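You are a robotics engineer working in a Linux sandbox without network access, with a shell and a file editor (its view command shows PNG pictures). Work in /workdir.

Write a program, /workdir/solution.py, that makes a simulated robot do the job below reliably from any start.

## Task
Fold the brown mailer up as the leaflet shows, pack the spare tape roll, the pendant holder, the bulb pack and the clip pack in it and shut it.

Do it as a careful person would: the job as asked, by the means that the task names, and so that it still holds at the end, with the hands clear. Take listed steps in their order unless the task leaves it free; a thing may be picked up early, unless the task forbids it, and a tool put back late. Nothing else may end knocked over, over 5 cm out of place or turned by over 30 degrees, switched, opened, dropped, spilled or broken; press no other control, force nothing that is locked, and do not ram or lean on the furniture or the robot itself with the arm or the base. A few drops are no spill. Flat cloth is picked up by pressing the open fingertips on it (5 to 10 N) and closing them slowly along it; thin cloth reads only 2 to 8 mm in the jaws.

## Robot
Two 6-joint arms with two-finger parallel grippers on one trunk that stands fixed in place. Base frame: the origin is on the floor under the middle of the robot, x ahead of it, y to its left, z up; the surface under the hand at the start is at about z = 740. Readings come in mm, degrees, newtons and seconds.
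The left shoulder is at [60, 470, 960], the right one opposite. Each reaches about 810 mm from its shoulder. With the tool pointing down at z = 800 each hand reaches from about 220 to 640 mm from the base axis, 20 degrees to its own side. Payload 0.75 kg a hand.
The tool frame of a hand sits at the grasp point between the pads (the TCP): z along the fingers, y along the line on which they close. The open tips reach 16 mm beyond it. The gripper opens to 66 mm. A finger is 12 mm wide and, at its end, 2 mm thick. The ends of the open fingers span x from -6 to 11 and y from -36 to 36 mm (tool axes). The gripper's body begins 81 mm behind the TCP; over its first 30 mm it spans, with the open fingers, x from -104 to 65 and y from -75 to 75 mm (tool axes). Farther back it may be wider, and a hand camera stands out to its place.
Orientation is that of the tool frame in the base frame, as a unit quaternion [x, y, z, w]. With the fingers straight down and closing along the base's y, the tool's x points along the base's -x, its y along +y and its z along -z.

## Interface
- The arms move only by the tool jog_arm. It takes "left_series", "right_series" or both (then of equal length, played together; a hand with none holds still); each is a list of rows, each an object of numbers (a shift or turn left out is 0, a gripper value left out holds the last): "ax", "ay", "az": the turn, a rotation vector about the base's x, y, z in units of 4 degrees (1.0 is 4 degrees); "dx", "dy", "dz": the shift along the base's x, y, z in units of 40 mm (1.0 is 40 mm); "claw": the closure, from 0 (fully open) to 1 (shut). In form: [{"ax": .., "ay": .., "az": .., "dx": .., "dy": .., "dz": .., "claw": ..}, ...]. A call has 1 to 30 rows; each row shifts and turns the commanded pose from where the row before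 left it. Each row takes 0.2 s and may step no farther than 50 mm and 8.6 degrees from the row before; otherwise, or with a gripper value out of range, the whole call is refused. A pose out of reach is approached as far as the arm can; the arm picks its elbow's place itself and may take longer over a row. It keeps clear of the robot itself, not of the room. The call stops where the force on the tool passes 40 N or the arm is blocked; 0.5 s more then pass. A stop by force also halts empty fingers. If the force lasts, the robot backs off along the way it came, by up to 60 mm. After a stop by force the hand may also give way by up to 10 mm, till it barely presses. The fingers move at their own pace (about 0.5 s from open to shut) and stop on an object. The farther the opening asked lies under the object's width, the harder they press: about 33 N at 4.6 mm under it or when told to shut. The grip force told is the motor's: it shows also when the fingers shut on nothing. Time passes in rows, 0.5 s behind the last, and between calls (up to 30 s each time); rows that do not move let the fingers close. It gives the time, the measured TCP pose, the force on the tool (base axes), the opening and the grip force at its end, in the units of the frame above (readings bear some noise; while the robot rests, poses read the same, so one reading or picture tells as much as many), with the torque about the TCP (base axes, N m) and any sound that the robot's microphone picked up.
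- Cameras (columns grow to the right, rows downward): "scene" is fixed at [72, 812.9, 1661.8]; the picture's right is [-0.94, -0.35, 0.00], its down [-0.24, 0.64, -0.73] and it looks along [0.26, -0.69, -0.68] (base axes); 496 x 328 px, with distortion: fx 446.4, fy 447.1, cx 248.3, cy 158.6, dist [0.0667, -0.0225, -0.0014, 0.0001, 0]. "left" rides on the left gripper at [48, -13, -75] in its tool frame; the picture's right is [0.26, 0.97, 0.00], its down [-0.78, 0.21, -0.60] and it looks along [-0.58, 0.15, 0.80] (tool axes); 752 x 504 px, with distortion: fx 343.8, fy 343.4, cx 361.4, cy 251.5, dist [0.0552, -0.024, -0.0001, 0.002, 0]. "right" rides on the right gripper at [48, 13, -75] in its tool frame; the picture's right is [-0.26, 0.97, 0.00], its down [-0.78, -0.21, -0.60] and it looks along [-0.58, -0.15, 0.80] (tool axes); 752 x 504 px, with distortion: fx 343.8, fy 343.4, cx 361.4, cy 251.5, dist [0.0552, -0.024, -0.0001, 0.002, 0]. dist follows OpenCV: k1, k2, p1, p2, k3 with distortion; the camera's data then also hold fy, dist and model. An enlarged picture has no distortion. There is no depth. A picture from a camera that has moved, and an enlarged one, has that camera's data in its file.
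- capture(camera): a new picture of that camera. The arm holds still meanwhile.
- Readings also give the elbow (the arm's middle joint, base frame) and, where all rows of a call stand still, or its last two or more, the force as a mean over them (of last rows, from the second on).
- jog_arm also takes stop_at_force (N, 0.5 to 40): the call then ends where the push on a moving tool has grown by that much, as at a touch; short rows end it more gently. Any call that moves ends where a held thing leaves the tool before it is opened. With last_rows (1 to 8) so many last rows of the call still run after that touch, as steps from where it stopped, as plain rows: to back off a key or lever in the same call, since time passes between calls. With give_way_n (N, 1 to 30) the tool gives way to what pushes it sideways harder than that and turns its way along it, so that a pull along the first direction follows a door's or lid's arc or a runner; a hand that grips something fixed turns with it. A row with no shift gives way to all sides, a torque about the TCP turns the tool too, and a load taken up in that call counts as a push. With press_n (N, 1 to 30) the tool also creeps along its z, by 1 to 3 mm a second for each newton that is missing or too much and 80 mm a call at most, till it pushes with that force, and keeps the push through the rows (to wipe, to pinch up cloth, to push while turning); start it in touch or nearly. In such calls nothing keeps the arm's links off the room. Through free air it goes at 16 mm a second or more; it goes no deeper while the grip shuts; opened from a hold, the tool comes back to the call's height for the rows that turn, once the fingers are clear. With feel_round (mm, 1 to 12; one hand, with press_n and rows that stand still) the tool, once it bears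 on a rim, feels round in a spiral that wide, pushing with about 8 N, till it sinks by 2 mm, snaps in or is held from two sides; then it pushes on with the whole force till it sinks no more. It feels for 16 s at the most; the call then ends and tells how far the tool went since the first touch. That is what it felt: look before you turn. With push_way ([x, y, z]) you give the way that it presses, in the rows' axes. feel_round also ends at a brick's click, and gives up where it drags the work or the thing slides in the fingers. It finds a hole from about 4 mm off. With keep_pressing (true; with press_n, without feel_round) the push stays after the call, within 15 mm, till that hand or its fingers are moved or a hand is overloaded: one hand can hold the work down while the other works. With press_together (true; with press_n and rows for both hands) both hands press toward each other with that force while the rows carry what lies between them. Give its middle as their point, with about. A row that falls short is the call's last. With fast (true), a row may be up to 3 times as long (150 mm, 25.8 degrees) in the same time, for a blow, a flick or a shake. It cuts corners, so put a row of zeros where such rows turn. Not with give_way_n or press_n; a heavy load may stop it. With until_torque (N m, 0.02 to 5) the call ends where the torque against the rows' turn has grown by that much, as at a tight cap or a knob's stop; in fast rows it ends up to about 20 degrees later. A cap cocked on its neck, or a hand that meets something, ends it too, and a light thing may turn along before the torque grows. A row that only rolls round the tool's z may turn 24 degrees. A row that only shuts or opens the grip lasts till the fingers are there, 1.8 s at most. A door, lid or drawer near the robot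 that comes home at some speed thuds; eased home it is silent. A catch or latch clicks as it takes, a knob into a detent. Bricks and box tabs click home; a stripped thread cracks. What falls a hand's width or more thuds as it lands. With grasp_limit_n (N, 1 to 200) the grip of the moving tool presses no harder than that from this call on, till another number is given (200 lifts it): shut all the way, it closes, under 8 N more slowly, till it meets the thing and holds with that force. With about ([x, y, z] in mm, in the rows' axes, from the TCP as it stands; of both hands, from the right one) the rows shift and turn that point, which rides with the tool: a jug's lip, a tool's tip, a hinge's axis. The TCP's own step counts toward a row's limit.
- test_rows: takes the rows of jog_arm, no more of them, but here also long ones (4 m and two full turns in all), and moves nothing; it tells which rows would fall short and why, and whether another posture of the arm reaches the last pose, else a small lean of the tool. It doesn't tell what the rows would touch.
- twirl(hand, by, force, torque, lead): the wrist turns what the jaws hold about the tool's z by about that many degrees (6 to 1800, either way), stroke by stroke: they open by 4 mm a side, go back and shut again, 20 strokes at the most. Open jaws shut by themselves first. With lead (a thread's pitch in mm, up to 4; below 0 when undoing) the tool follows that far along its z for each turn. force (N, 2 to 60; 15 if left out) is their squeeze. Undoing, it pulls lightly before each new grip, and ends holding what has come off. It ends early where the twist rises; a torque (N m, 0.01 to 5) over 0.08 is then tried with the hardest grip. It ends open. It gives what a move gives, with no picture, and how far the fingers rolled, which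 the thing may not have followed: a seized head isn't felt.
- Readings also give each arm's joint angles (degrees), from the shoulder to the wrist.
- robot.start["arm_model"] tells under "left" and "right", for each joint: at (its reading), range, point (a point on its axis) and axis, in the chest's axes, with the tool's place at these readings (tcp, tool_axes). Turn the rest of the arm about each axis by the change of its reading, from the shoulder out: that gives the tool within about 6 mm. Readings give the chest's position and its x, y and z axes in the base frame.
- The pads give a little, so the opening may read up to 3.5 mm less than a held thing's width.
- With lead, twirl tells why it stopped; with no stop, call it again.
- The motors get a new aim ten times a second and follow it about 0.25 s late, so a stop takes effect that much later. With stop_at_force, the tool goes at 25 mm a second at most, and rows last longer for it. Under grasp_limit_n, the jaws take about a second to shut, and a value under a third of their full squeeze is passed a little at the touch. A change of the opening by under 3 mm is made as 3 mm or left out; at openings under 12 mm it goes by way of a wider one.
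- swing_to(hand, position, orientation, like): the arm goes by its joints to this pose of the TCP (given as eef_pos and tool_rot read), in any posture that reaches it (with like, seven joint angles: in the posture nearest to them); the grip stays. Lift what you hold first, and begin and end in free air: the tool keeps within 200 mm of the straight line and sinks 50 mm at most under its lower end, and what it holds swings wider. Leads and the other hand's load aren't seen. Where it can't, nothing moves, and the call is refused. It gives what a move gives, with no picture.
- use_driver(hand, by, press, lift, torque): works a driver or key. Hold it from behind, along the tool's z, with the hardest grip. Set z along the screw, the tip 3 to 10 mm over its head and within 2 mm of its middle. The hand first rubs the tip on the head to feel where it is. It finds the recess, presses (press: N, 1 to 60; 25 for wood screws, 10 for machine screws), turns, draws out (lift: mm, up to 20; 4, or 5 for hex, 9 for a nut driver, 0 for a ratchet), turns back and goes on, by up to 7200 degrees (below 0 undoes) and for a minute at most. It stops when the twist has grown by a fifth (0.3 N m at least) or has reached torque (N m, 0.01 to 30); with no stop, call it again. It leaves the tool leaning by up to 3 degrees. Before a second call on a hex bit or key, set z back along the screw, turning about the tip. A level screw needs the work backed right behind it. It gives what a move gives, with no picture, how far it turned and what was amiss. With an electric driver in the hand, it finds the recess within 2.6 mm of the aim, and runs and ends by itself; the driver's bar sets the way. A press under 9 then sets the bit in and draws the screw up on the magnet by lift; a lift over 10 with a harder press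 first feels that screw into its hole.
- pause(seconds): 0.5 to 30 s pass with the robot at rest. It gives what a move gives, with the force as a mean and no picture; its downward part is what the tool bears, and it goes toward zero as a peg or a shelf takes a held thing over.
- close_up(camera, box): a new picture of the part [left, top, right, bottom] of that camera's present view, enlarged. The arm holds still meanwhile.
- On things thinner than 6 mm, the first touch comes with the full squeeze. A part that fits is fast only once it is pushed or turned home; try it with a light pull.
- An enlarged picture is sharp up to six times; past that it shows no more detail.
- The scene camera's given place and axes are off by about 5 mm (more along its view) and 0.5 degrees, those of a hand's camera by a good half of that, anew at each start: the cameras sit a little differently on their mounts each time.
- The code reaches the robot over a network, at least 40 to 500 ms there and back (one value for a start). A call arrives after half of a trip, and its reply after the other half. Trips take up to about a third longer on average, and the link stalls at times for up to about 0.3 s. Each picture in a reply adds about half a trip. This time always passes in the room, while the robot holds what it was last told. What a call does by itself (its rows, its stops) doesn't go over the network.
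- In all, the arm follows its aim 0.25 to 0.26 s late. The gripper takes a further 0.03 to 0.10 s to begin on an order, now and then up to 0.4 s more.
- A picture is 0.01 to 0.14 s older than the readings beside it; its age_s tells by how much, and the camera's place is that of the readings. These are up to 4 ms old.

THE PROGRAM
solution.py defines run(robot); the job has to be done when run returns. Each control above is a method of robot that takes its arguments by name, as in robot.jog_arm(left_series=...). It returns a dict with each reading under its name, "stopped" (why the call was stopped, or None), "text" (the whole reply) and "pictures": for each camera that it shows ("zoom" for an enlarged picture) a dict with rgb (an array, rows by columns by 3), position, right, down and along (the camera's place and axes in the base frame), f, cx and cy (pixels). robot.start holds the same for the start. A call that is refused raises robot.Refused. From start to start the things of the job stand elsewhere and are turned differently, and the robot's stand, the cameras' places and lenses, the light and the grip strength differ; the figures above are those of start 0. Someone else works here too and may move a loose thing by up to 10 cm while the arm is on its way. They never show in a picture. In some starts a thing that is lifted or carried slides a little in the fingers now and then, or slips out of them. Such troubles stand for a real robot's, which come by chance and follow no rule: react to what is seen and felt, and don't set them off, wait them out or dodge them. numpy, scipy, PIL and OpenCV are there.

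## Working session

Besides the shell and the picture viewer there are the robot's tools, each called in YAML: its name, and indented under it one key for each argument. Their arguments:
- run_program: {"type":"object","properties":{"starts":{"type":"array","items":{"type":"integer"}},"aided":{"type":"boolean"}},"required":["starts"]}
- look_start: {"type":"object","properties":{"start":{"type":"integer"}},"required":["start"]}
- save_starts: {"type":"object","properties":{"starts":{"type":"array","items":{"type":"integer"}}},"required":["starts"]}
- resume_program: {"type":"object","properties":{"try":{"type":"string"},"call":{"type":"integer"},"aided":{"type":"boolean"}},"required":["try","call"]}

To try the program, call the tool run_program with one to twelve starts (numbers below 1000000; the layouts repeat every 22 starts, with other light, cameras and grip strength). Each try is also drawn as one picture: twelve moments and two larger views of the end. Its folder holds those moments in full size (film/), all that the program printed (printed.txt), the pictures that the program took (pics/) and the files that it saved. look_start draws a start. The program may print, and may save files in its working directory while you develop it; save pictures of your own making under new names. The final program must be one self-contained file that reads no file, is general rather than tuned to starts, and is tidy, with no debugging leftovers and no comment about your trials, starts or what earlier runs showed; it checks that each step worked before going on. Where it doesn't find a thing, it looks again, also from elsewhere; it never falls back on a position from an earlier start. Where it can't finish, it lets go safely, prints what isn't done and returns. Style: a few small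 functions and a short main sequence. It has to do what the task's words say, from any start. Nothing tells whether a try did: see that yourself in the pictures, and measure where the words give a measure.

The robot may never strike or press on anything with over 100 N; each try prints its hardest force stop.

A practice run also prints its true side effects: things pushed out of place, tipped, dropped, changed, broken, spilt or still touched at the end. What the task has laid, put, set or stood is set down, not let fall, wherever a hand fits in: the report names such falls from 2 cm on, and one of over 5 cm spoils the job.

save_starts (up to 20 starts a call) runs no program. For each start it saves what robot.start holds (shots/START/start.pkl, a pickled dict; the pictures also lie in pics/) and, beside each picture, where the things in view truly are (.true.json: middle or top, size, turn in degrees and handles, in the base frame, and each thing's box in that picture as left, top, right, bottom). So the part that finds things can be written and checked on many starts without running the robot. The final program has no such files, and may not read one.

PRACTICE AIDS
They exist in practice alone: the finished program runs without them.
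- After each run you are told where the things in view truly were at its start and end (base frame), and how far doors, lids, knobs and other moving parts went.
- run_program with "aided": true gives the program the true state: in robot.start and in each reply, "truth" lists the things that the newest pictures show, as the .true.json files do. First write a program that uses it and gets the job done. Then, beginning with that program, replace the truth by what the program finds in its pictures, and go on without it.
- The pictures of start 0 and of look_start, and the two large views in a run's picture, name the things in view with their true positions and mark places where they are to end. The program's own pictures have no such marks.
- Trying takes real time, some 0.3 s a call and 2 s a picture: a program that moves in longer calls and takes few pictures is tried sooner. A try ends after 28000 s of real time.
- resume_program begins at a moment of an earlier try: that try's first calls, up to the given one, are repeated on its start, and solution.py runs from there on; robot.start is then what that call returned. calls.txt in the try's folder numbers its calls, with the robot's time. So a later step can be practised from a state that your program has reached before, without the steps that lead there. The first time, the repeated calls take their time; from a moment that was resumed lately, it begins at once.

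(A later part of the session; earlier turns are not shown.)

```bash
cd /workdir && cat dev/steps.py
```

```text
class Mailer:
    """Where the mailer lies and how far its creases are bent; v, az and roll are given as for the left arm."""

    def __init__(self, pose, angles=()):
        self.pose, self.angles = np.array(pose, float), {**dict.fromkeys(PANELS, 0.0), **dict(angles)}

    def moved(self, by, **bent):
        return Mailer(self.pose + by, {**self.angles, **bent})

    def at(self, u, v, z):
        return on_table(self.pose, np.array([[u, v]], float), TABLE + z)[0]

    def frames(self, **bent):
        """For each panel, the turn and shift that take its flat (u, v, height over the card's middle) into the room."""
        out = {'base': (rot(Z, self.pose[2]), self.at(0, 0, 1.5))}
        for name, (parent, hinge, way, _) in PANELS.items():
            if parent:
                (R, t), a = out[parent], np.r_[hinge, 0]
                turn = rot(np.cross(np.r_[way, 0], Z), bent.get(name, self.angles[name]))
                out[name] = R @ turn, t + R @ (a - turn @ a)
        return out

    def on(self, panel, u, v, h, **bent):
        R, t = self.frames(**bent)[panel]
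        return R @ [u, v, h] + t

    def local(self, p):
        return rot(Z, -self.pose[2]) @ (p - self.at(0, 0, 0))

    def hand(self, arm, u, v, z, az, tilt, roll=0):
        return self.at(u, v * arm.side, z), aim(az * arm.side + self.pose[2], tilt, roll * arm.side)


def moment(length, angle):
    """About how hard a crease of that length resists at that angle, N mm."""
    return 0.017 * length * min(angle, 0.425 * angle + 7.5)


def finger(p, R, opening, way):
    """The hand's pose that puts at p the fingertip that lies towards way."""
    return p - R[:, 1] * np.sign(R[:, 1] @ way) * opening / 2, R


def touching(p, R):
    """The pose in which the lowest corner of the fingertips is at p's height."""
    return p + Z * (5.4 * abs(R[2, 0]) + 1.5 * abs(R[2, 1])), R


def lift(rig, *arms, to=130):
    """Takes the hands straight up."""
    poses = {arm: arm.pose(arm.goal) for arm in arms}
    rig.move({arm: [(p + Z, R, 0 * Z), (np.r_[p[:2], TABLE + to], R)] for arm, (p, R) in poses.items()})


def park(rig, *arms):
    for arm in arms:
        rig.swing(arm, np.array([330, 430. * arm.side, 1000]), aim(0, 0))


def watch(rig, arm):
    """A picture of the work place from this hand's side."""
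    R = aim(-72 * arm.side, 18)
    rig.grip([arm], 66)
    rig.swing(arm, np.array([320, 160. * arm.side, 990]), R)
    return rig.picture(arm.name)


def press(rig, poses, force, sideways=0):
    """Sets fingertips down from just above, {arm: (p, R)}, and presses with them."""
    rig.move({arm: [(p + 7 * Z, R)] for arm, (p, R) in poses.items()})
    rig.settle(*poses, tol=0.7)
    rig.move({arm: [(p - Z, R), (p - Z, R), (p - 2 * Z, R, sideways - force * Z)] for arm, (p, R) in poses.items()}, speed=40, relax=False)


def drag(rig, box, goal):
    """Slides the mailer to a pose with a fingertip on either side."""
    spot = lambda m, arm: touching(*m.hand(arm, -20, 128, 3, -90, 32, -90))
    rig.grip(rig.arms, 0)
    for arm in rig.arms:
        p, R = spot(box, arm)
        rig.swing(arm, p + 90 * Z, R)
    press(rig, {arm: spot(box, arm) for arm in rig.arms}, 4)
    way = [Mailer(box.pose + (goal - box.pose) * t) for t in np.linspace(0, 1, 7)[1:]]
    rig.move({arm: [(spot(m, arm)[0] - 2 * Z, spot(m, arm)[1]) for m in way] for arm in rig.arms}, speed=50, relax=False)
    box.pose = np.array(goal, float)
    lift(rig, *rig.arms, to=90)


def centre(rig, box, x):
    """Brings the mailer square in front of the robot."""
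    for _ in range(4):
        if abs(box.pose[0] - x) < 7 and abs(box.pose[1]) < 15 and abs(box.pose[2]) < 4:
            return
        drag(rig, box, np.array([x, 0, 0]))
        sync(rig, box)


def pin(rig, box, arm, u, v, az, tilt, roll, force=14, opening=56):
    """Holds the base down with both fingertips."""
    p, R = touching(*box.hand(arm, u, v, 3, az, tilt, roll))
    rig.grip([arm], opening)
    rig.swing(arm, p + 110 * Z + box.at(0, 50 * arm.side, 0) - box.at(0, 0, 0), R)
    rig.move({arm: [(p + 70 * Z, R)]})
    press(rig, {arm: (p, R)}, force)


def unpin(rig, box, arm, up=70):
    p, R = arm.pose(arm.goal)
    out = box.at(-10, 170 * arm.side, up + 30) - box.at(0, 0, 0)
    rig.move({arm: [(p + Z, R, 0 * Z), (p + up * Z, R), (p + out, R)]})


def pinch_up(rig, box, arm, u, v, az, turn):
    """Lifts a side flap: one fingertip holds the card down, the other bears on the cut edge, and the hand turns."""
    way = rot(Z, box.pose[2]) @ Y * arm.side
    leaning = lambda angle: rot(np.cross(way, Z), angle) @ box.hand(arm, 0, 0, 0, az, 0)[1]
    p, R = finger(box.at(u, (v + 5.5 - 66) * arm.side, 3), leaning(-2.5), 66, -way)
    holder = -Y * np.sign(R[:, 1] @ way)
    rig.grip([arm], 66)
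    rig.swing(arm, p + 100 * Z, R)
    arm.pusher = holder * 25
    press(rig, {arm: (p, R)}, 12)
    rig.grip([arm], 52, 7)
    (p, R), arm.pusher = arm.pose(), holder * 30
    pivot = np.r_[(p + R @ holder * arm.opening / 2)[:2], TABLE + 1]
    pose = lambda angle: finger(pivot, leaning(angle), 60, -way)
    rig.move({arm: [pose(a) for a in np.r_[np.linspace(-2.5, -1, 6), np.linspace(0, turn, 8)]]}, relax=False)
    rep(rig, box, arm)
    p, R = pose(turn)
    arm.pusher, arm.width = np.zeros(3), 66
    rig.move({arm: [(p + 6 * Z, R, 0 * Z), (p - 12 * R[:, 2] + 20 * Z, leaning(turn * .8)), (p + 80 * Z, leaning(0))]},
             grasp_limit_n=200)


def scoop_wall(rig, box, arm, wall, r=37):
    """Slides a finger in under a lifted ear, raises the wall with it and grips the ear."""
    s, w = arm.side, 1 if wall == 'back' else -1

    def pose(v, angle, h, opening=30, pull=0):
        R = box.hand(arm, 0, 0, 0, -90, 58 - angle / 8, w * angle - 90)[1]
        inward = box.frames(**{wall: angle})[wall][0][:, 2]
        force = inward * moment(190, angle) / r + rot(Z, box.pose[2]) @ Y * s * pull
        return *finger(box.on(wall, w * (56.5 + r), v * s, h, **{wall: angle}), R, opening, -inward), force, opening

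    rig.grip([arm], 30)
    p, R, *_ = pose(151, 0, 2)
    rig.swing(arm, p + 70 * Z, R, flip=(w > 0) == (s > 0))
    for height in (3, 0):
        rig.move({arm: [(p + height * Z, R)]})
        rig.settle(arm, tol=.7)
    rig.move({arm: [pose(130, 0, 2), pose(100, 0, 3), pose(80, 3, 1)] + [pose(80, a, 0) for a in np.linspace(8, 65, 7)]},
             speed=40, relax=False)
    rep(rig, box, arm)
    rig.move({arm: [pose(84, 65, -1.5, 13), pose(100, 65, -1.5, 13, 1), pose(100, 65, -1.5, 0)]}, relax=False)
    rep(rig, box, arm)
    return pose(100, 65, 0)[1]


def turn_wall(rig, box, arm, other, wall, R, top=146, r=37):
    """Turns a wall far past upright by its gripped ear, so that it springs back to stand."""
    s, w = arm.side, 1 if wall == 'back' else -1
    ear = wall[0] + 'ear' + 'RL'[s > 0]
    back = box.frames(**{wall: 65})[wall][0].T @ -R[:, 2]
    first = np.degrees(np.arctan2(back[2], abs(back[1])))
    hold = box.frames(**{wall: 65, ear: first})[ear][0].T @ R

    def pose(angle, load=1):
        bent = np.interp(angle, [65, 100, 146], [first, -4, -32])
        turn, shift = box.frames(**{wall: angle, ear: bent})[ear]
        return turn @ [w * (56.5 + r), 98 * s, 0] + shift, turn @ hold, -Z * np.interp(angle, [100, 140], [2, 5 * load])

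    rig.move({arm: [pose(72)]}, relax=False)
    unpin(rig, box, other, 20)
    pin(rig, box, other, 0, 178, -90, 30, 0)
    rig.move({arm: [pose(a) for a in np.linspace(80, top, 10)]}, speed=60, relax=False)
    rep(rig, box, arm)
    rig.move({arm: [pose(a, .3) for a in np.linspace(top - 6, 82, 8)]}, speed=60, relax=False)
    p, R, _ = pose(82)
    rig.move({arm: [(p, R, 0 * Z, 40), (p, R), (p - 60 * R[:, 2], R), (p - 60 * R[:, 2] + 50 * Z, R)]})
    box.angles[wall], box.angles[ear] = 75, -8


def crease_wall(rig, box, arm, other, wall):
    """Presses a raised wall over till it nearly lies on the base, so that it springs back to upright."""
    w, first = 1 if wall == 'back' else -1, box.angles[wall]

    def pose(angle, load=1, gap=4):
        turn, shift = box.frames(**{wall: angle})[wall]
        R = box.hand(arm, 0, 0, 0, *((-130, np.interp(angle, [105, 160], [52, 18]), 30) if w > 0 else (0, 12, 180)))[1]
        force = np.interp(angle, [first, 140, 150, 162], [0, 5, 8, 16]) * load
        box.angles[wall] = angle  # dev
        return turn @ [w * (56.5 + 45), 60 * arm.side, -gap] + shift, R, turn[:, 2] * force

    rig.grip([arm], 0)
    p, R, _ = pose(first, 0, 22)
    away = box.at(100 * w, 175 * arm.side, 70), R
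    rig.swing(arm, away[0] + 50 * Z, R)
    rig.move({arm: [away, (p, R)]})
    for a in np.r_[np.linspace(first, 145, 7), 150, 156, 162, 166]:
        rig.move({arm: [pose(a)]}, speed=60, relax=False)
    rep(rig, box, arm)
    rig.call('pause', seconds=15)
    rep(rig, box, arm)
    for a in np.linspace(160, 95, 7):
        rig.move({arm: [pose(a, .3)]}, speed=60, relax=False)
    rig.move({arm: [pose(90, 0, 30), away]})
    box.angles.update({wall: 94, wall[0] + 'earL': -45, wall[0] + 'earR': -45})
    unpin(rig, box, other, 30)


def fold_wall(rig, box, arm, other, wall):
    pinch_up(rig, box, arm, 80 if wall == 'back' else -80, 142.3, 0, 25)
    sync(rig, box)
    pin(rig, box, other, *((-5, 20, -85, 35, 0) if wall == 'back' else (0, 35, 0, 10, 180)))
    turn_wall(rig, box, arm, other, wall, scoop_wall(rig, box, arm, wall))
    sync(rig, box, arm)
    crease_wall(rig, box, arm, other, wall)


def fold_ear(rig, box, arm, wall, top=145):
    """Pushes an ear round till it nearly meets its wall, so that it springs back to square."""
    s, w = arm.side, 1 if wall == 'back' else -1
    ear = wall[0] + 'ear' + 'RL'[s > 0]

    def pose(angle, reach=40, load=1, gap=6):
        turn, shift = box.frames(**{ear: angle})[ear]
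        R = box.hand(arm, 0, 0, 0, np.interp(angle, [60, 145], [-90, -66]) if w > 0 else np.interp(angle, [0, 50], [-102, -84]), 50, -90)[1]
        box.angles[ear] = angle  # dev
        return turn @ [w * 73, (90 + reach) * s, -gap] + shift, R, turn[:, 2] * moment(53, max(angle, 0)) / 40 * load

    rig.grip([arm], 0)
    p, R, _ = pose(0, 32, gap=55)
    rig.swing(arm, p + box.at(0, 45 * s, 50) - box.at(0, 0, 0), R)
    rig.move({arm: [(p, R), pose(0, 32, gap=35)]})
    for a in np.linspace(0, top, 12):
        rig.move({arm: [pose(a)]}, speed=70, relax=False)
    rep(rig, box, arm)
    rig.move({arm: [pose(a, load=k) for a, k in ((125, .6), (100, .3), (75, 0), (50, 0))] + [pose(35, 75, 0)]})
    box.angles[ear] = 77
    lift(rig, arm, to=60)


def stand_wall(rig, box, arm, wall):
    """Sets a wall upright by pressing its folded ear down on the base."""
    w = 1 if wall == 'back' else -1
    pose = lambda u, v, z: box.hand(arm, w * u, v, z, -66 if w > 0 else -84, 52, -90)
    rig.grip([arm], 0)
    rig.swing(arm, *pose(30, 130, 95))
    rig.move({arm: [pose(30, 80, 72)]})
    rig.move({arm: [pose(30, 80, 57), (*pose(22, 80, 47), -4 * Z), pose(22, 80, 47), pose(22, 80, 47)]}, speed=20, relax=False)
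    rep(rig, box, arm)
    rig.move({arm: [(*pose(22, 80, 70), 0 * Z), pose(22, 130, 95)]})
    rep(rig, box, arm)


def side_pose(box, arm, outer, total, reach, gap, tilt, opening, lower=False):
    """The pose in which the inner (or lower) fingertip is on the back of the inner wall, the side being bent so."""
    n, out = 'RL'[arm.side > 0], rot(Z, box.pose[2]) @ Y * arm.side
    bent = {'outer' + n: outer, 'top' + n: total / 2, 'inner' + n: total / 2}
    turn, shift = box.frames(**bent)['inner' + n]
    R = rot(out * arm.side, -np.interp(tilt, [20, 52], [24, 0])) @ box.hand(arm, 0, 0, 0, -90, tilt, -90)[1]
    p = turn @ [-4, (158.4 + reach) * arm.side, -gap] + shift
    if opening is None:
        opening = (96 - abs(box.local(p)[1])) / np.cos(np.radians(tilt))
    box.angles.update(bent)  # dev
    return *finger(p, R, opening, out if lower else -out), turn[:, 2] * np.interp(outer + total, [20, 120, 200, 240], [0, 1.2, 1.8, 0]), opening


def scoop_side(rig, box, arm, low=0):
    """Slides a finger in under the lifted inner wall and bends the side up, so that it stays off the table."""
    pose = lambda outer, total, reach=38, gap=1.5: side_pose(box, arm, outer, total, reach, gap, 56 - outer / 3, 36, True)
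    rig.grip([arm], 36)
    p, R, *_ = pose(0, 0, 66, low - .5)
    rig.swing(arm, p + 70 * Z, R)
    for height in (3, 0):
        rig.move({arm: [(p + height * Z, R)]})
        rig.settle(arm, tol=.7)
    rig.move({arm: [pose(0, 0, 52, low - .5), pose(0, 0, 40, -2.5), pose(4, 12)] + [pose(a, 12 + a * .6) for a in np.linspace(12, 65, 6)]}, speed=50, relax=False)
    rep(rig, box, arm)
    rig.move({arm: [pose(45, 35), pose(25, 25), pose(15, 20, 50, 8), pose(15, 20, 85, 8)]})
    rep(rig, box, arm, 1)


def roll_side(rig, box, arm):
    """Stands the outer wall up, rolls the inner wall over the ears and squeezes the two till the tabs click."""
    pose = lambda outer, total, tilt, opening=None, gap=1.5, reach=35: side_pose(box, arm, outer, total, reach, gap, tilt, opening)
    rig.move({arm: [pose(20, 18, 52, 10, 20, 72), pose(20, 18, 52, 10, 16), pose(32, 28, 52, 10, 4), pose(50, 40, 50, 30),
                    pose(70, 52, 48, 50), pose(86, 62, 45, 56)]}, speed=60, relax=False)
    rep(rig, box, arm, 1)
    rig.move({arm: [pose(90, total, tilt) for total, tilt in ((75, 36), (90, 28), (105, 20), (120, 14), (135, 9))]}, speed=40, relax=False)
    rep(rig, box, arm)
    p, R, *_ = pose(90, 160, 0, reach=43)
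    rig.move({arm: [pose(90, 148, 4, reach=38), (p, R, -3 * Z, 26), (p, R), (p, R)]}, speed=40, relax=False)


def latch_side(rig, box, arm):
    """Squeezes the double wall and strokes it downwards till both tabs have clicked into their slots."""
    pose = lambda reach: side_pose(box, arm, 90, 180, reach, 1.5, 0, 9)[:2]
    heard = rig.clicks
    for squeeze in (13, 16, 19):
        rig.move({arm: [(*pose(33), 0 * Z, 20)]}, speed=40)
        rig.grip([arm], 0, squeeze)
        rig.call('pause', seconds=2)
        tab(rig, box, arm, 'squeezed')
        rig.move({arm: [(*pose(35), -16 * Z), (*pose(48), -16 * Z)]}, speed=4, relax=False)
        tab(rig, box, arm, 'stroked')
        rig.move({arm: [(*pose(48), 0 * Z)] * 2}, relax=False)
        rig.grip([arm], 20)
        tab(rig, box, arm, 'open')
        if rig.clicks > heard:
            break
    rig.grip([arm], 30, 200)
    lift(rig, arm, to=80)
    if rig.clicks == heard:
        raise Failed('the tabs did not click')


def press_side(rig, box, arm):
    """Presses the top of a double wall down."""
    rig.grip([arm], 0)
    press(rig, {arm: touching(box.at(-4, 89 * arm.side, 62), side_pose(box, arm, 90, 180, 0, 0, 0, 9)[1])}, 20)
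    rig.call('pause', seconds=3)
    tab(rig, box, arm, 'pressed')
    lift(rig, arm, to=100)
    tab(rig, box, arm, 'free')


def hold_side(rig, box, arm, lean=24, goal=None):
    """Grips a finished side wall and, given a goal, slides the mailer there."""
    pose = lambda: (box.at(-4, 89.9 * arm.side, 36), rot(rot(Z, box.pose[2]) @ Y, -lean) @ box.hand(arm, 0, 0, 0, -90, 0, -90)[1])
    p, R = pose()
    rig.grip([arm], 30, 200)
    rig.swing(arm, p - 95 * R[:, 2], R)
    rig.move({arm: [(p - 45 * R[:, 2], R)]})
    rig.settle(arm)
    rig.move({arm: [(p, R)]})
    rig.grip([arm], 0, 20)
    if goal is not None:
        box.pose = np.array(goal, float)
        rig.move({arm: [pose()]}, speed=50, turn=20)
        rig.settle(arm)


def leave_side(rig, arm):
    rig.grip([arm], 30, 200)
    p, R = arm.pose(arm.goal)
    rig.move({arm: [(p - 85 * R[:, 2], R)]})


ITEMS = {'tape roll': (49, 49, 17), 'pendant holder': (38, 38, 32), 'bulb pack': (56, 30, 30), 'clip pack': (50, 36, 22)}


def shift_item(rig, arm, name, pose, goal):
    """Carries an item just above the table to a place."""
    at = lambda q, z: (np.r_[q[:2], TABLE + z], aim(q[2], 0))
    rig.grip([arm], 66, 200)
    rig.swing(arm, *at(pose, 90))
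    rig.move({arm: [at(pose, 45)]})
    rig.settle(arm)
    rig.move({arm: [at(pose, 7)]}, speed=80)
    rig.grip([arm], 0, 8)
    print(name, arm.opening)
    rig.move({arm: [at(pose, 17), at(goal, 17)]})
    rig.move({arm: [at(goal, 6)]}, speed=40)
    rig.grip([arm], 66, 200)
    lift(rig, arm, to=90)
```

```bash
cd /workdir && cat dev/lid.py dev/devtools.py
```

```text
# where each item goes: u, v, lean of the hand, height of the fingertips, width between them
SLOTS = {'tape roll': (23, 32, 28, 6, 49), 'pendant holder': (28, -36, 30, 10, 32),
         'clip pack': (-20, -32, 0, 8, 50), 'bulb pack': (-24, 30, 0, 13, 56)}


def pack_item(rig, box, arm, name, pose):
    """Takes an item and sets it down in its place in the mailer."""
    u, v, lean, z, width = SLOTS[name]
    s, (x, y, _) = arm.side, pose[:2].tolist() + [0]
    natural = np.degrees(np.arctan2(y - 470 * s, x - 60)) + 60 * s
    az = natural + s * (((pose[2] + 90 - natural) * s + 45) % 180 - 45) * ('pack' in name)
    at = lambda h: (np.r_[pose[:2], TABLE + z + h], aim(az, lean, 180))
    over = lambda u, v, h, turn=0: (box.at(u, v, z + h), aim(box.pose[2] + turn, lean, 180))
    rig.grip([arm], 66, 200)
    rig.swing(arm, *at(90))
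    rig.move({arm: [at(38)]})
    rig.settle(arm)
    rig.move({arm: [at(0)]}, speed=60)
    rig.grip([arm], 0, 9)
    print(name, arm.opening)
    rig.move({arm: [at(14), over(-30, 330 * s, 14, az / 2), over(-30, 220 * s, 20, 10 * s), over(-30, 190 * s, 80), over(u - 8, v, 80)]})
    rig.move({arm: [over(u, v, 45)]})
    rig.settle(arm)
    rig.move({arm: [over(u, v, 2)]}, speed=40)
    rep(rig, box, arm)
    rig.grip([arm], width + 7, 200)
    rig.move({arm: [over(u, v, 40), over(u - 10, v, 80), over(-40, 200 * s, 110)]})


def clamp_pose(box, arm, u, v):
    return box.hand(arm, u, v, 104, -90, 53)


def fold_wing(rig, box, arm, shut=13, r=38):
    """Pushes a wing round with one finger, the other being behind the lid, and squeezes it flat on the lid."""
    wing = 'wing' + 'RL'[arm.side > 0]
    back = box.local(box.on('lid', 167, 0, 0))[0]

    def pose(angle, gap=1.5):
        turn, shift = box.frames(**{wing: angle})[wing]
        u, v, _ = box.local(turn @ [177, (82.1 + r) * arm.side, -gap] + shift)
        opening = max(back + np.interp(angle, [100, 150], [8, 2]) - u, 8)
        box.angles[wing] = angle  # dev
        force = turn[:, 2] * moment(101, angle) / r * np.interp(angle, [120, 150], [1, 0])
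        return *clamp_pose(box, arm, u + opening / 2, abs(v)), force, opening

    rig.grip([arm], 8, 200)
    p, R, *_ = pose(0, 26)
    rig.swing(arm, p - 60 * R[:, 2], R)
    rig.move({arm: [(p, R), pose(0, 12), pose(15, 5)] + [pose(a) for a in np.linspace(30, 90, 5)]}, speed=60, relax=False)
    rep(rig, box, arm)
    rig.move({arm: [pose(a) for a in np.linspace(105, 150, 4)]}, speed=50, relax=False)
    rep(rig, box, arm)
    rig.move({arm: [(*clamp_pose(box, arm, back + 1.5 - shut / 2, 50), 0 * Z, shut)]}, speed=30)
    rep(rig, box, arm)
    p, R = clamp_pose(box, arm, back - 22, 54)
    rig.move({arm: [(p, R, 0 * Z, 66), (p, R), (p - 110 * R[:, 2], R)]})


def fold_tuck(rig, box, arm, top=118, r=36):
    """Grips the tuck flap by its faces and turns it over its crease."""
    hold = box.frames(back=90, lid=0, tuck=0)['tuck'][0].T @ box.hand(arm, 0, 0, 0, -90, 60, 180)[1]

    def pose(angle, load=0):
        turn, shift = box.frames(tuck=angle)['tuck']
        p = turn @ [224.2 + r, 52 * arm.side, 0] + shift
        box.angles['tuck'] = angle  # dev
        return p, turn @ hold, unit(box.on('lid', 114.5, 52 * arm.side, 0) - p) * load

    first = box.angles['tuck']
    p, R, _ = pose(first)
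    rig.grip([arm], 44, 200)
    rig.swing(arm, p - 70 * R[:, 2], R)
    rig.move({arm: [(p, R)]})
    rig.settle(arm)
    rig.grip([arm], 0)
    rig.move({arm: [pose(a, min(a / 20, 2.5)) for a in np.linspace(first, top, 10)]}, speed=60, relax=False)
    rep(rig, box, arm, 1, (40, 0, 130))
    rig.move({arm: [pose(a) for a in np.linspace(top - 10, 60, 5)]}, speed=60)
    rig.grip([arm], 30)
    p, R, _ = pose(60)
    rig.move({arm: [(p - 70 * R[:, 2], R)]})


def pin_side(rig, box, arm):
    """Holds the mailer down by the top of a side wall."""
    p, R = touching(*box.hand(arm, 0, 90.5, 61, -90, 45, -90))
    rig.grip([arm], 0, 200)
    rig.swing(arm, p - 70 * R[:, 2], R)
    press(rig, {arm: (p, R)}, 14, rot(Z, box.pose[2]) @ Y * -3 * arm.side)


def shut_lid(rig, box, arm, v=50):
    """Draws the lid down by its tuck flap, bends the flap in between both fingers and pushes the lid home."""
    first, rest = box.angles['lid'], box.angles['tuck']
    ahead = rot(Z, box.pose[2]) @ X
    hand = lambda tilt, lean=22: rot(np.cross(Z, ahead), -tilt) @ box.hand(arm, 0, 0, 0, -90, lean)[1]

    def pose(lid, tuck, reach=33, opening=None, gap=3.5):
        box.angles.update(lid=lid, tuck=tuck)  # dev
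        frames = box.frames(lid=lid, tuck=tuck)
        front, rear = box.on('tuck', 224.2 + reach, v, -gap, lid=lid, tuck=tuck), box.on('lid', 196, v, -3.5, lid=lid)
        span = rear - front
        tilt = max(np.degrees(np.arctan2(span[2], span @ ahead)), 0)
        opening = opening or np.linalg.norm(span)
        force = frames['tuck'][0][:, 2] * (2.65 * max(tuck - rest, 0) / reach + lid / 100) + frames['lid'][0][:, 2] * tilt / 30
        return *finger(front, hand(tilt, np.interp(lid, [5, 45], [42, 22])), opening, -ahead), force, opening

    rig.grip([arm], 20, 200)
    p, R, *_ = pose(first, rest, 8, 20, 14)
    rig.swing(arm, p + 40 * Z, R)
    rig.move({arm: [(p, R)]})
    rig.settle(arm)
    rig.move({arm: [pose(lid, rest + 2, 10, 20) for lid in np.linspace(first, 49, 6)]}, speed=50, relax=False)
    rep(rig, box, arm)
    rig.move({arm: [pose(50, rest + 8)]}, speed=30, relax=False)
    rep(rig, box, arm)
    rig.move({arm: [pose(52, 85), pose(54, 100), pose(56, 116)]}, speed=30, relax=False)
    rep(rig, box, arm, 1)
    rig.move({arm: [pose(63, 116), pose(71, 111)]}, speed=30, relax=False)
    rep(rig, box, arm, 1)
    box.angles.update(lid=90, tuck=90)
    on_lid = lambda lid, tilt, opening, force: (*finger(box.on('lid', 196, v, -3.5, lid=lid), hand(tilt), opening, ahead), -force * Z, opening)
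    rig.move({arm: [on_lid(72, 20, 50, 2), on_lid(74, 0, 56, 2), on_lid(82, 0, 56, 3), on_lid(92, 0, 56, 6)]}, speed=30, relax=False)
    rep(rig, box, arm, 1)
    lift(rig, arm, to=130)


# ---------------------------------------------------------------- development only
import os, traceback, io, sys
np.set_printoptions(precision=1, suppress=True, linewidth=160)
_L = {'back wall':(56.5,0),'front wall':(-56.5,0),'left outer wall':(0,93.3),'right outer wall':(0,-93.3)}
_N = {'back wall':'back','front wall':'front','lid':'lid','tuck flap':'tuck'}
for _s in ('left','right'):
    for _a,_b in (('outer wall','outer'),('wall top','top'),('inner wall','inner'),('back ear','bear'),('front ear','fear'),('lid wing','wing')):
        _N[f'{_s} {_a}']=_b+_s[0].upper()
class Dev:
    def __init__(s, robot):
        s.r=robot; s.start=robot.start; s.Refused=robot.Refused; s.n=0; s.truth=robot.start.get('truth',[]); s.log=[]
    def __getattr__(s,k):
        def f(**a):
            out=getattr(s.r,k)(**a); s.n+=1
            if 'truth' in out: s.truth=out['truth']
            s.log.append((s.n,k,a,{x:y for x,y in out.items() if x!='pictures'}))
            if out.get('stopped'): print('  !stopped',s.n,out['stopped'][:90])
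            for ln in out['text'].split('\n'):
                if any(w in ln.lower() for w in ('sound','click','short','thud','heard')): print('  !',s.n,ln[:200])
            return out
        return f
def tpose(T):
    A=[];B=[]
    for t in T:
        n=t['name'][13:]
        if 'pivot' in t and n in _L: A.append(_L[n]);B.append(t['pivot'][:2])
        if t['name']=='brown mailer': A.append((0,0));B.append(t['centre'][:2]);y0=t['yaw']+90;c0=t['centre'][:2]
    A=np.array(A,float);B=np.array(B)
    return least_squares(lambda x:np.r_[(on_table(x,A)[:,:2]-B).ravel(),x[2]-y0],[*c0,y0]).x
def tstate(rig):
    T=rig.robot.truth; m=[t for t in T if t['name']=='brown mailer']
    s=f"M{[int(v) for v in m[0]['centre']]} y{m[0]['yaw']+90:.0f} t{m[0]['tilt']} " if m else ''
    return s+' '.join(f"{_N[t['name'][13:]]}={t['now']:.0f}" for t in sorted(T,key=lambda t:_N.get(t['name'][13:],'')) if 'now' in t and abs(t['now'])>=2.5)
def zoom(rig,c,w=130,cam='scene'):
    d=rig.scenepic; q=project(d,np.array(c,float)); h=w*d['f']/np.linalg.norm(np.array(c)-d['p'])
    H,W=d['rgb'].shape[:2]; h=min(h,W/2-1); x=np.clip(q[0]-h,0,W-2*h); y=np.clip(q[1]-h*.66,0,H-h*1.32)
    return rig.picture('scene',[int(x),int(y),int(x+2*h),int(y+1.32*h)])
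def ckpt(rig,name):
    r=rig.robot; rig.robot=None
    os.makedirs('ck',exist_ok=True)
    pickle.dump((r.n,{k:(v.__dict__ if k=='box' else v) for k,v in rig.__dict__.items() if k not in('left','right','arms')},[{k:(v.__dict__ if isinstance(v,Chain) else v) for k,v in a.__dict__.items()} for a in rig.arms]),open(f'ck_{name}.pkl','wb'))
    rig.robot=r; print('CK',name,r.n)
def restore(robot,path):
    n,d,arms=pickle.load(open(path,'rb')); rig=Rig.__new__(Rig); rig.__dict__.update(d); rig.robot=robot; robot.n=n; rig.arms=[]
    for s in arms:
        a=Arm.__new__(Arm); a.push=np.zeros(3); a.pusher=np.zeros(3); a.__dict__.update(s)
        for k in('nominal','true'): c=Chain.__new__(Chain); c.__dict__.update(s[k]); setattr(a,k,c)
        if len(a.cmd)==6: a.width=66*(1-a.claw); a.cmd=np.r_[a.cmd,a.width]
        rig.arms.append(a)
    if 'box' in d: rig.box=Mailer(d['box']['pose']); rig.box.__dict__.update(d['box'])
    rig.left,rig.right=rig.arms; return rig
def run(robot):
    dev=Dev(robot)
    try: main(dev)
    except Exception: print([f'{f.name}:{f.lineno}' for f in traceback.extract_tb(sys.exc_info()[2])][1:],traceback.format_exc().splitlines()[-1][:150])
    pickle.dump(dev.log,open('log.pkl','wb'))
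def rep(rig,box,arm,z=0,c=(0,0,40),w=230):
    rig.picture(arm.name); p,R=arm.pose(); h=arm.opening/2*R[:,1]; i=lambda v:str(np.round(v).astype(int).tolist()).replace(' ','')
    if z: T=rig.robot.truth; zoom(rig,box.at(*c),w); rig.robot.truth=T+[t for t in rig.robot.truth if t['name'] not in [u['name'] for u in T]]
    print(rig.robot.n,arm.name[0],arm.opening,*( [i(box.local(p-h)),i(box.local(p+h))] if arm.opening>5 else [i(box.local(p))]),'F'+i(arm.force),tstate(rig))
def sync(rig,box,*arms):
    T={}; pics=[]; arms=arms or rig.arms
    for arm in arms:
        pics.append(watch(rig,arm)); T.update({t['name']:t for t in rig.robot.truth})
    park(rig,*arms)
    rig.picture('scene'); T.update({t['name']:t for t in rig.robot.truth})
    rig.robot.truth=list(T.values()); before=(box.pose.copy(),dict(box.angles)); box.pose=tpose(rig.robot.truth); seen={}
    for t in T.values():
        if 'now' in t: seen[_N[t['name'][13:]]]=t['now']
    box.angles.update(seen)
    pickle.dump(dict(pics=pics,before=before,pose=box.pose,angles=dict(box.angles),seen=seen),open(f'sync_{rig.robot.n}.pkl','wb'))
    print(rig.robot.n,'sync',box.pose,tstate(rig).split(' t',1)[1])
def tab(rig,box,arm,note=''):
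    rig.picture(arm.name); A={_N[t['name'][13:]]:t['now'] for t in rig.robot.truth if 'now' in t}; box.angles.update(A)
    p,R=arm.pose(); n='RL'[arm.side>0]
    print(rig.robot.n,note,'op',arm.opening,box.local(p),'F',arm.force,[A.get(k) for k in('outer'+n,'top'+n,'inner'+n,'back','front')],'tab',box.local(box.on('inner'+n,0,218.4*arm.side,0))[1:])
def titem(rig,name):
    for cam in ('scene','left','right'):
        rig.picture(cam)
        for t in rig.robot.truth:
            if t['name'].endswith(name): return np.array([*t['centre'][:2],(t['yaw']+90)%180-90 if 'pack' in name else 0.])
```

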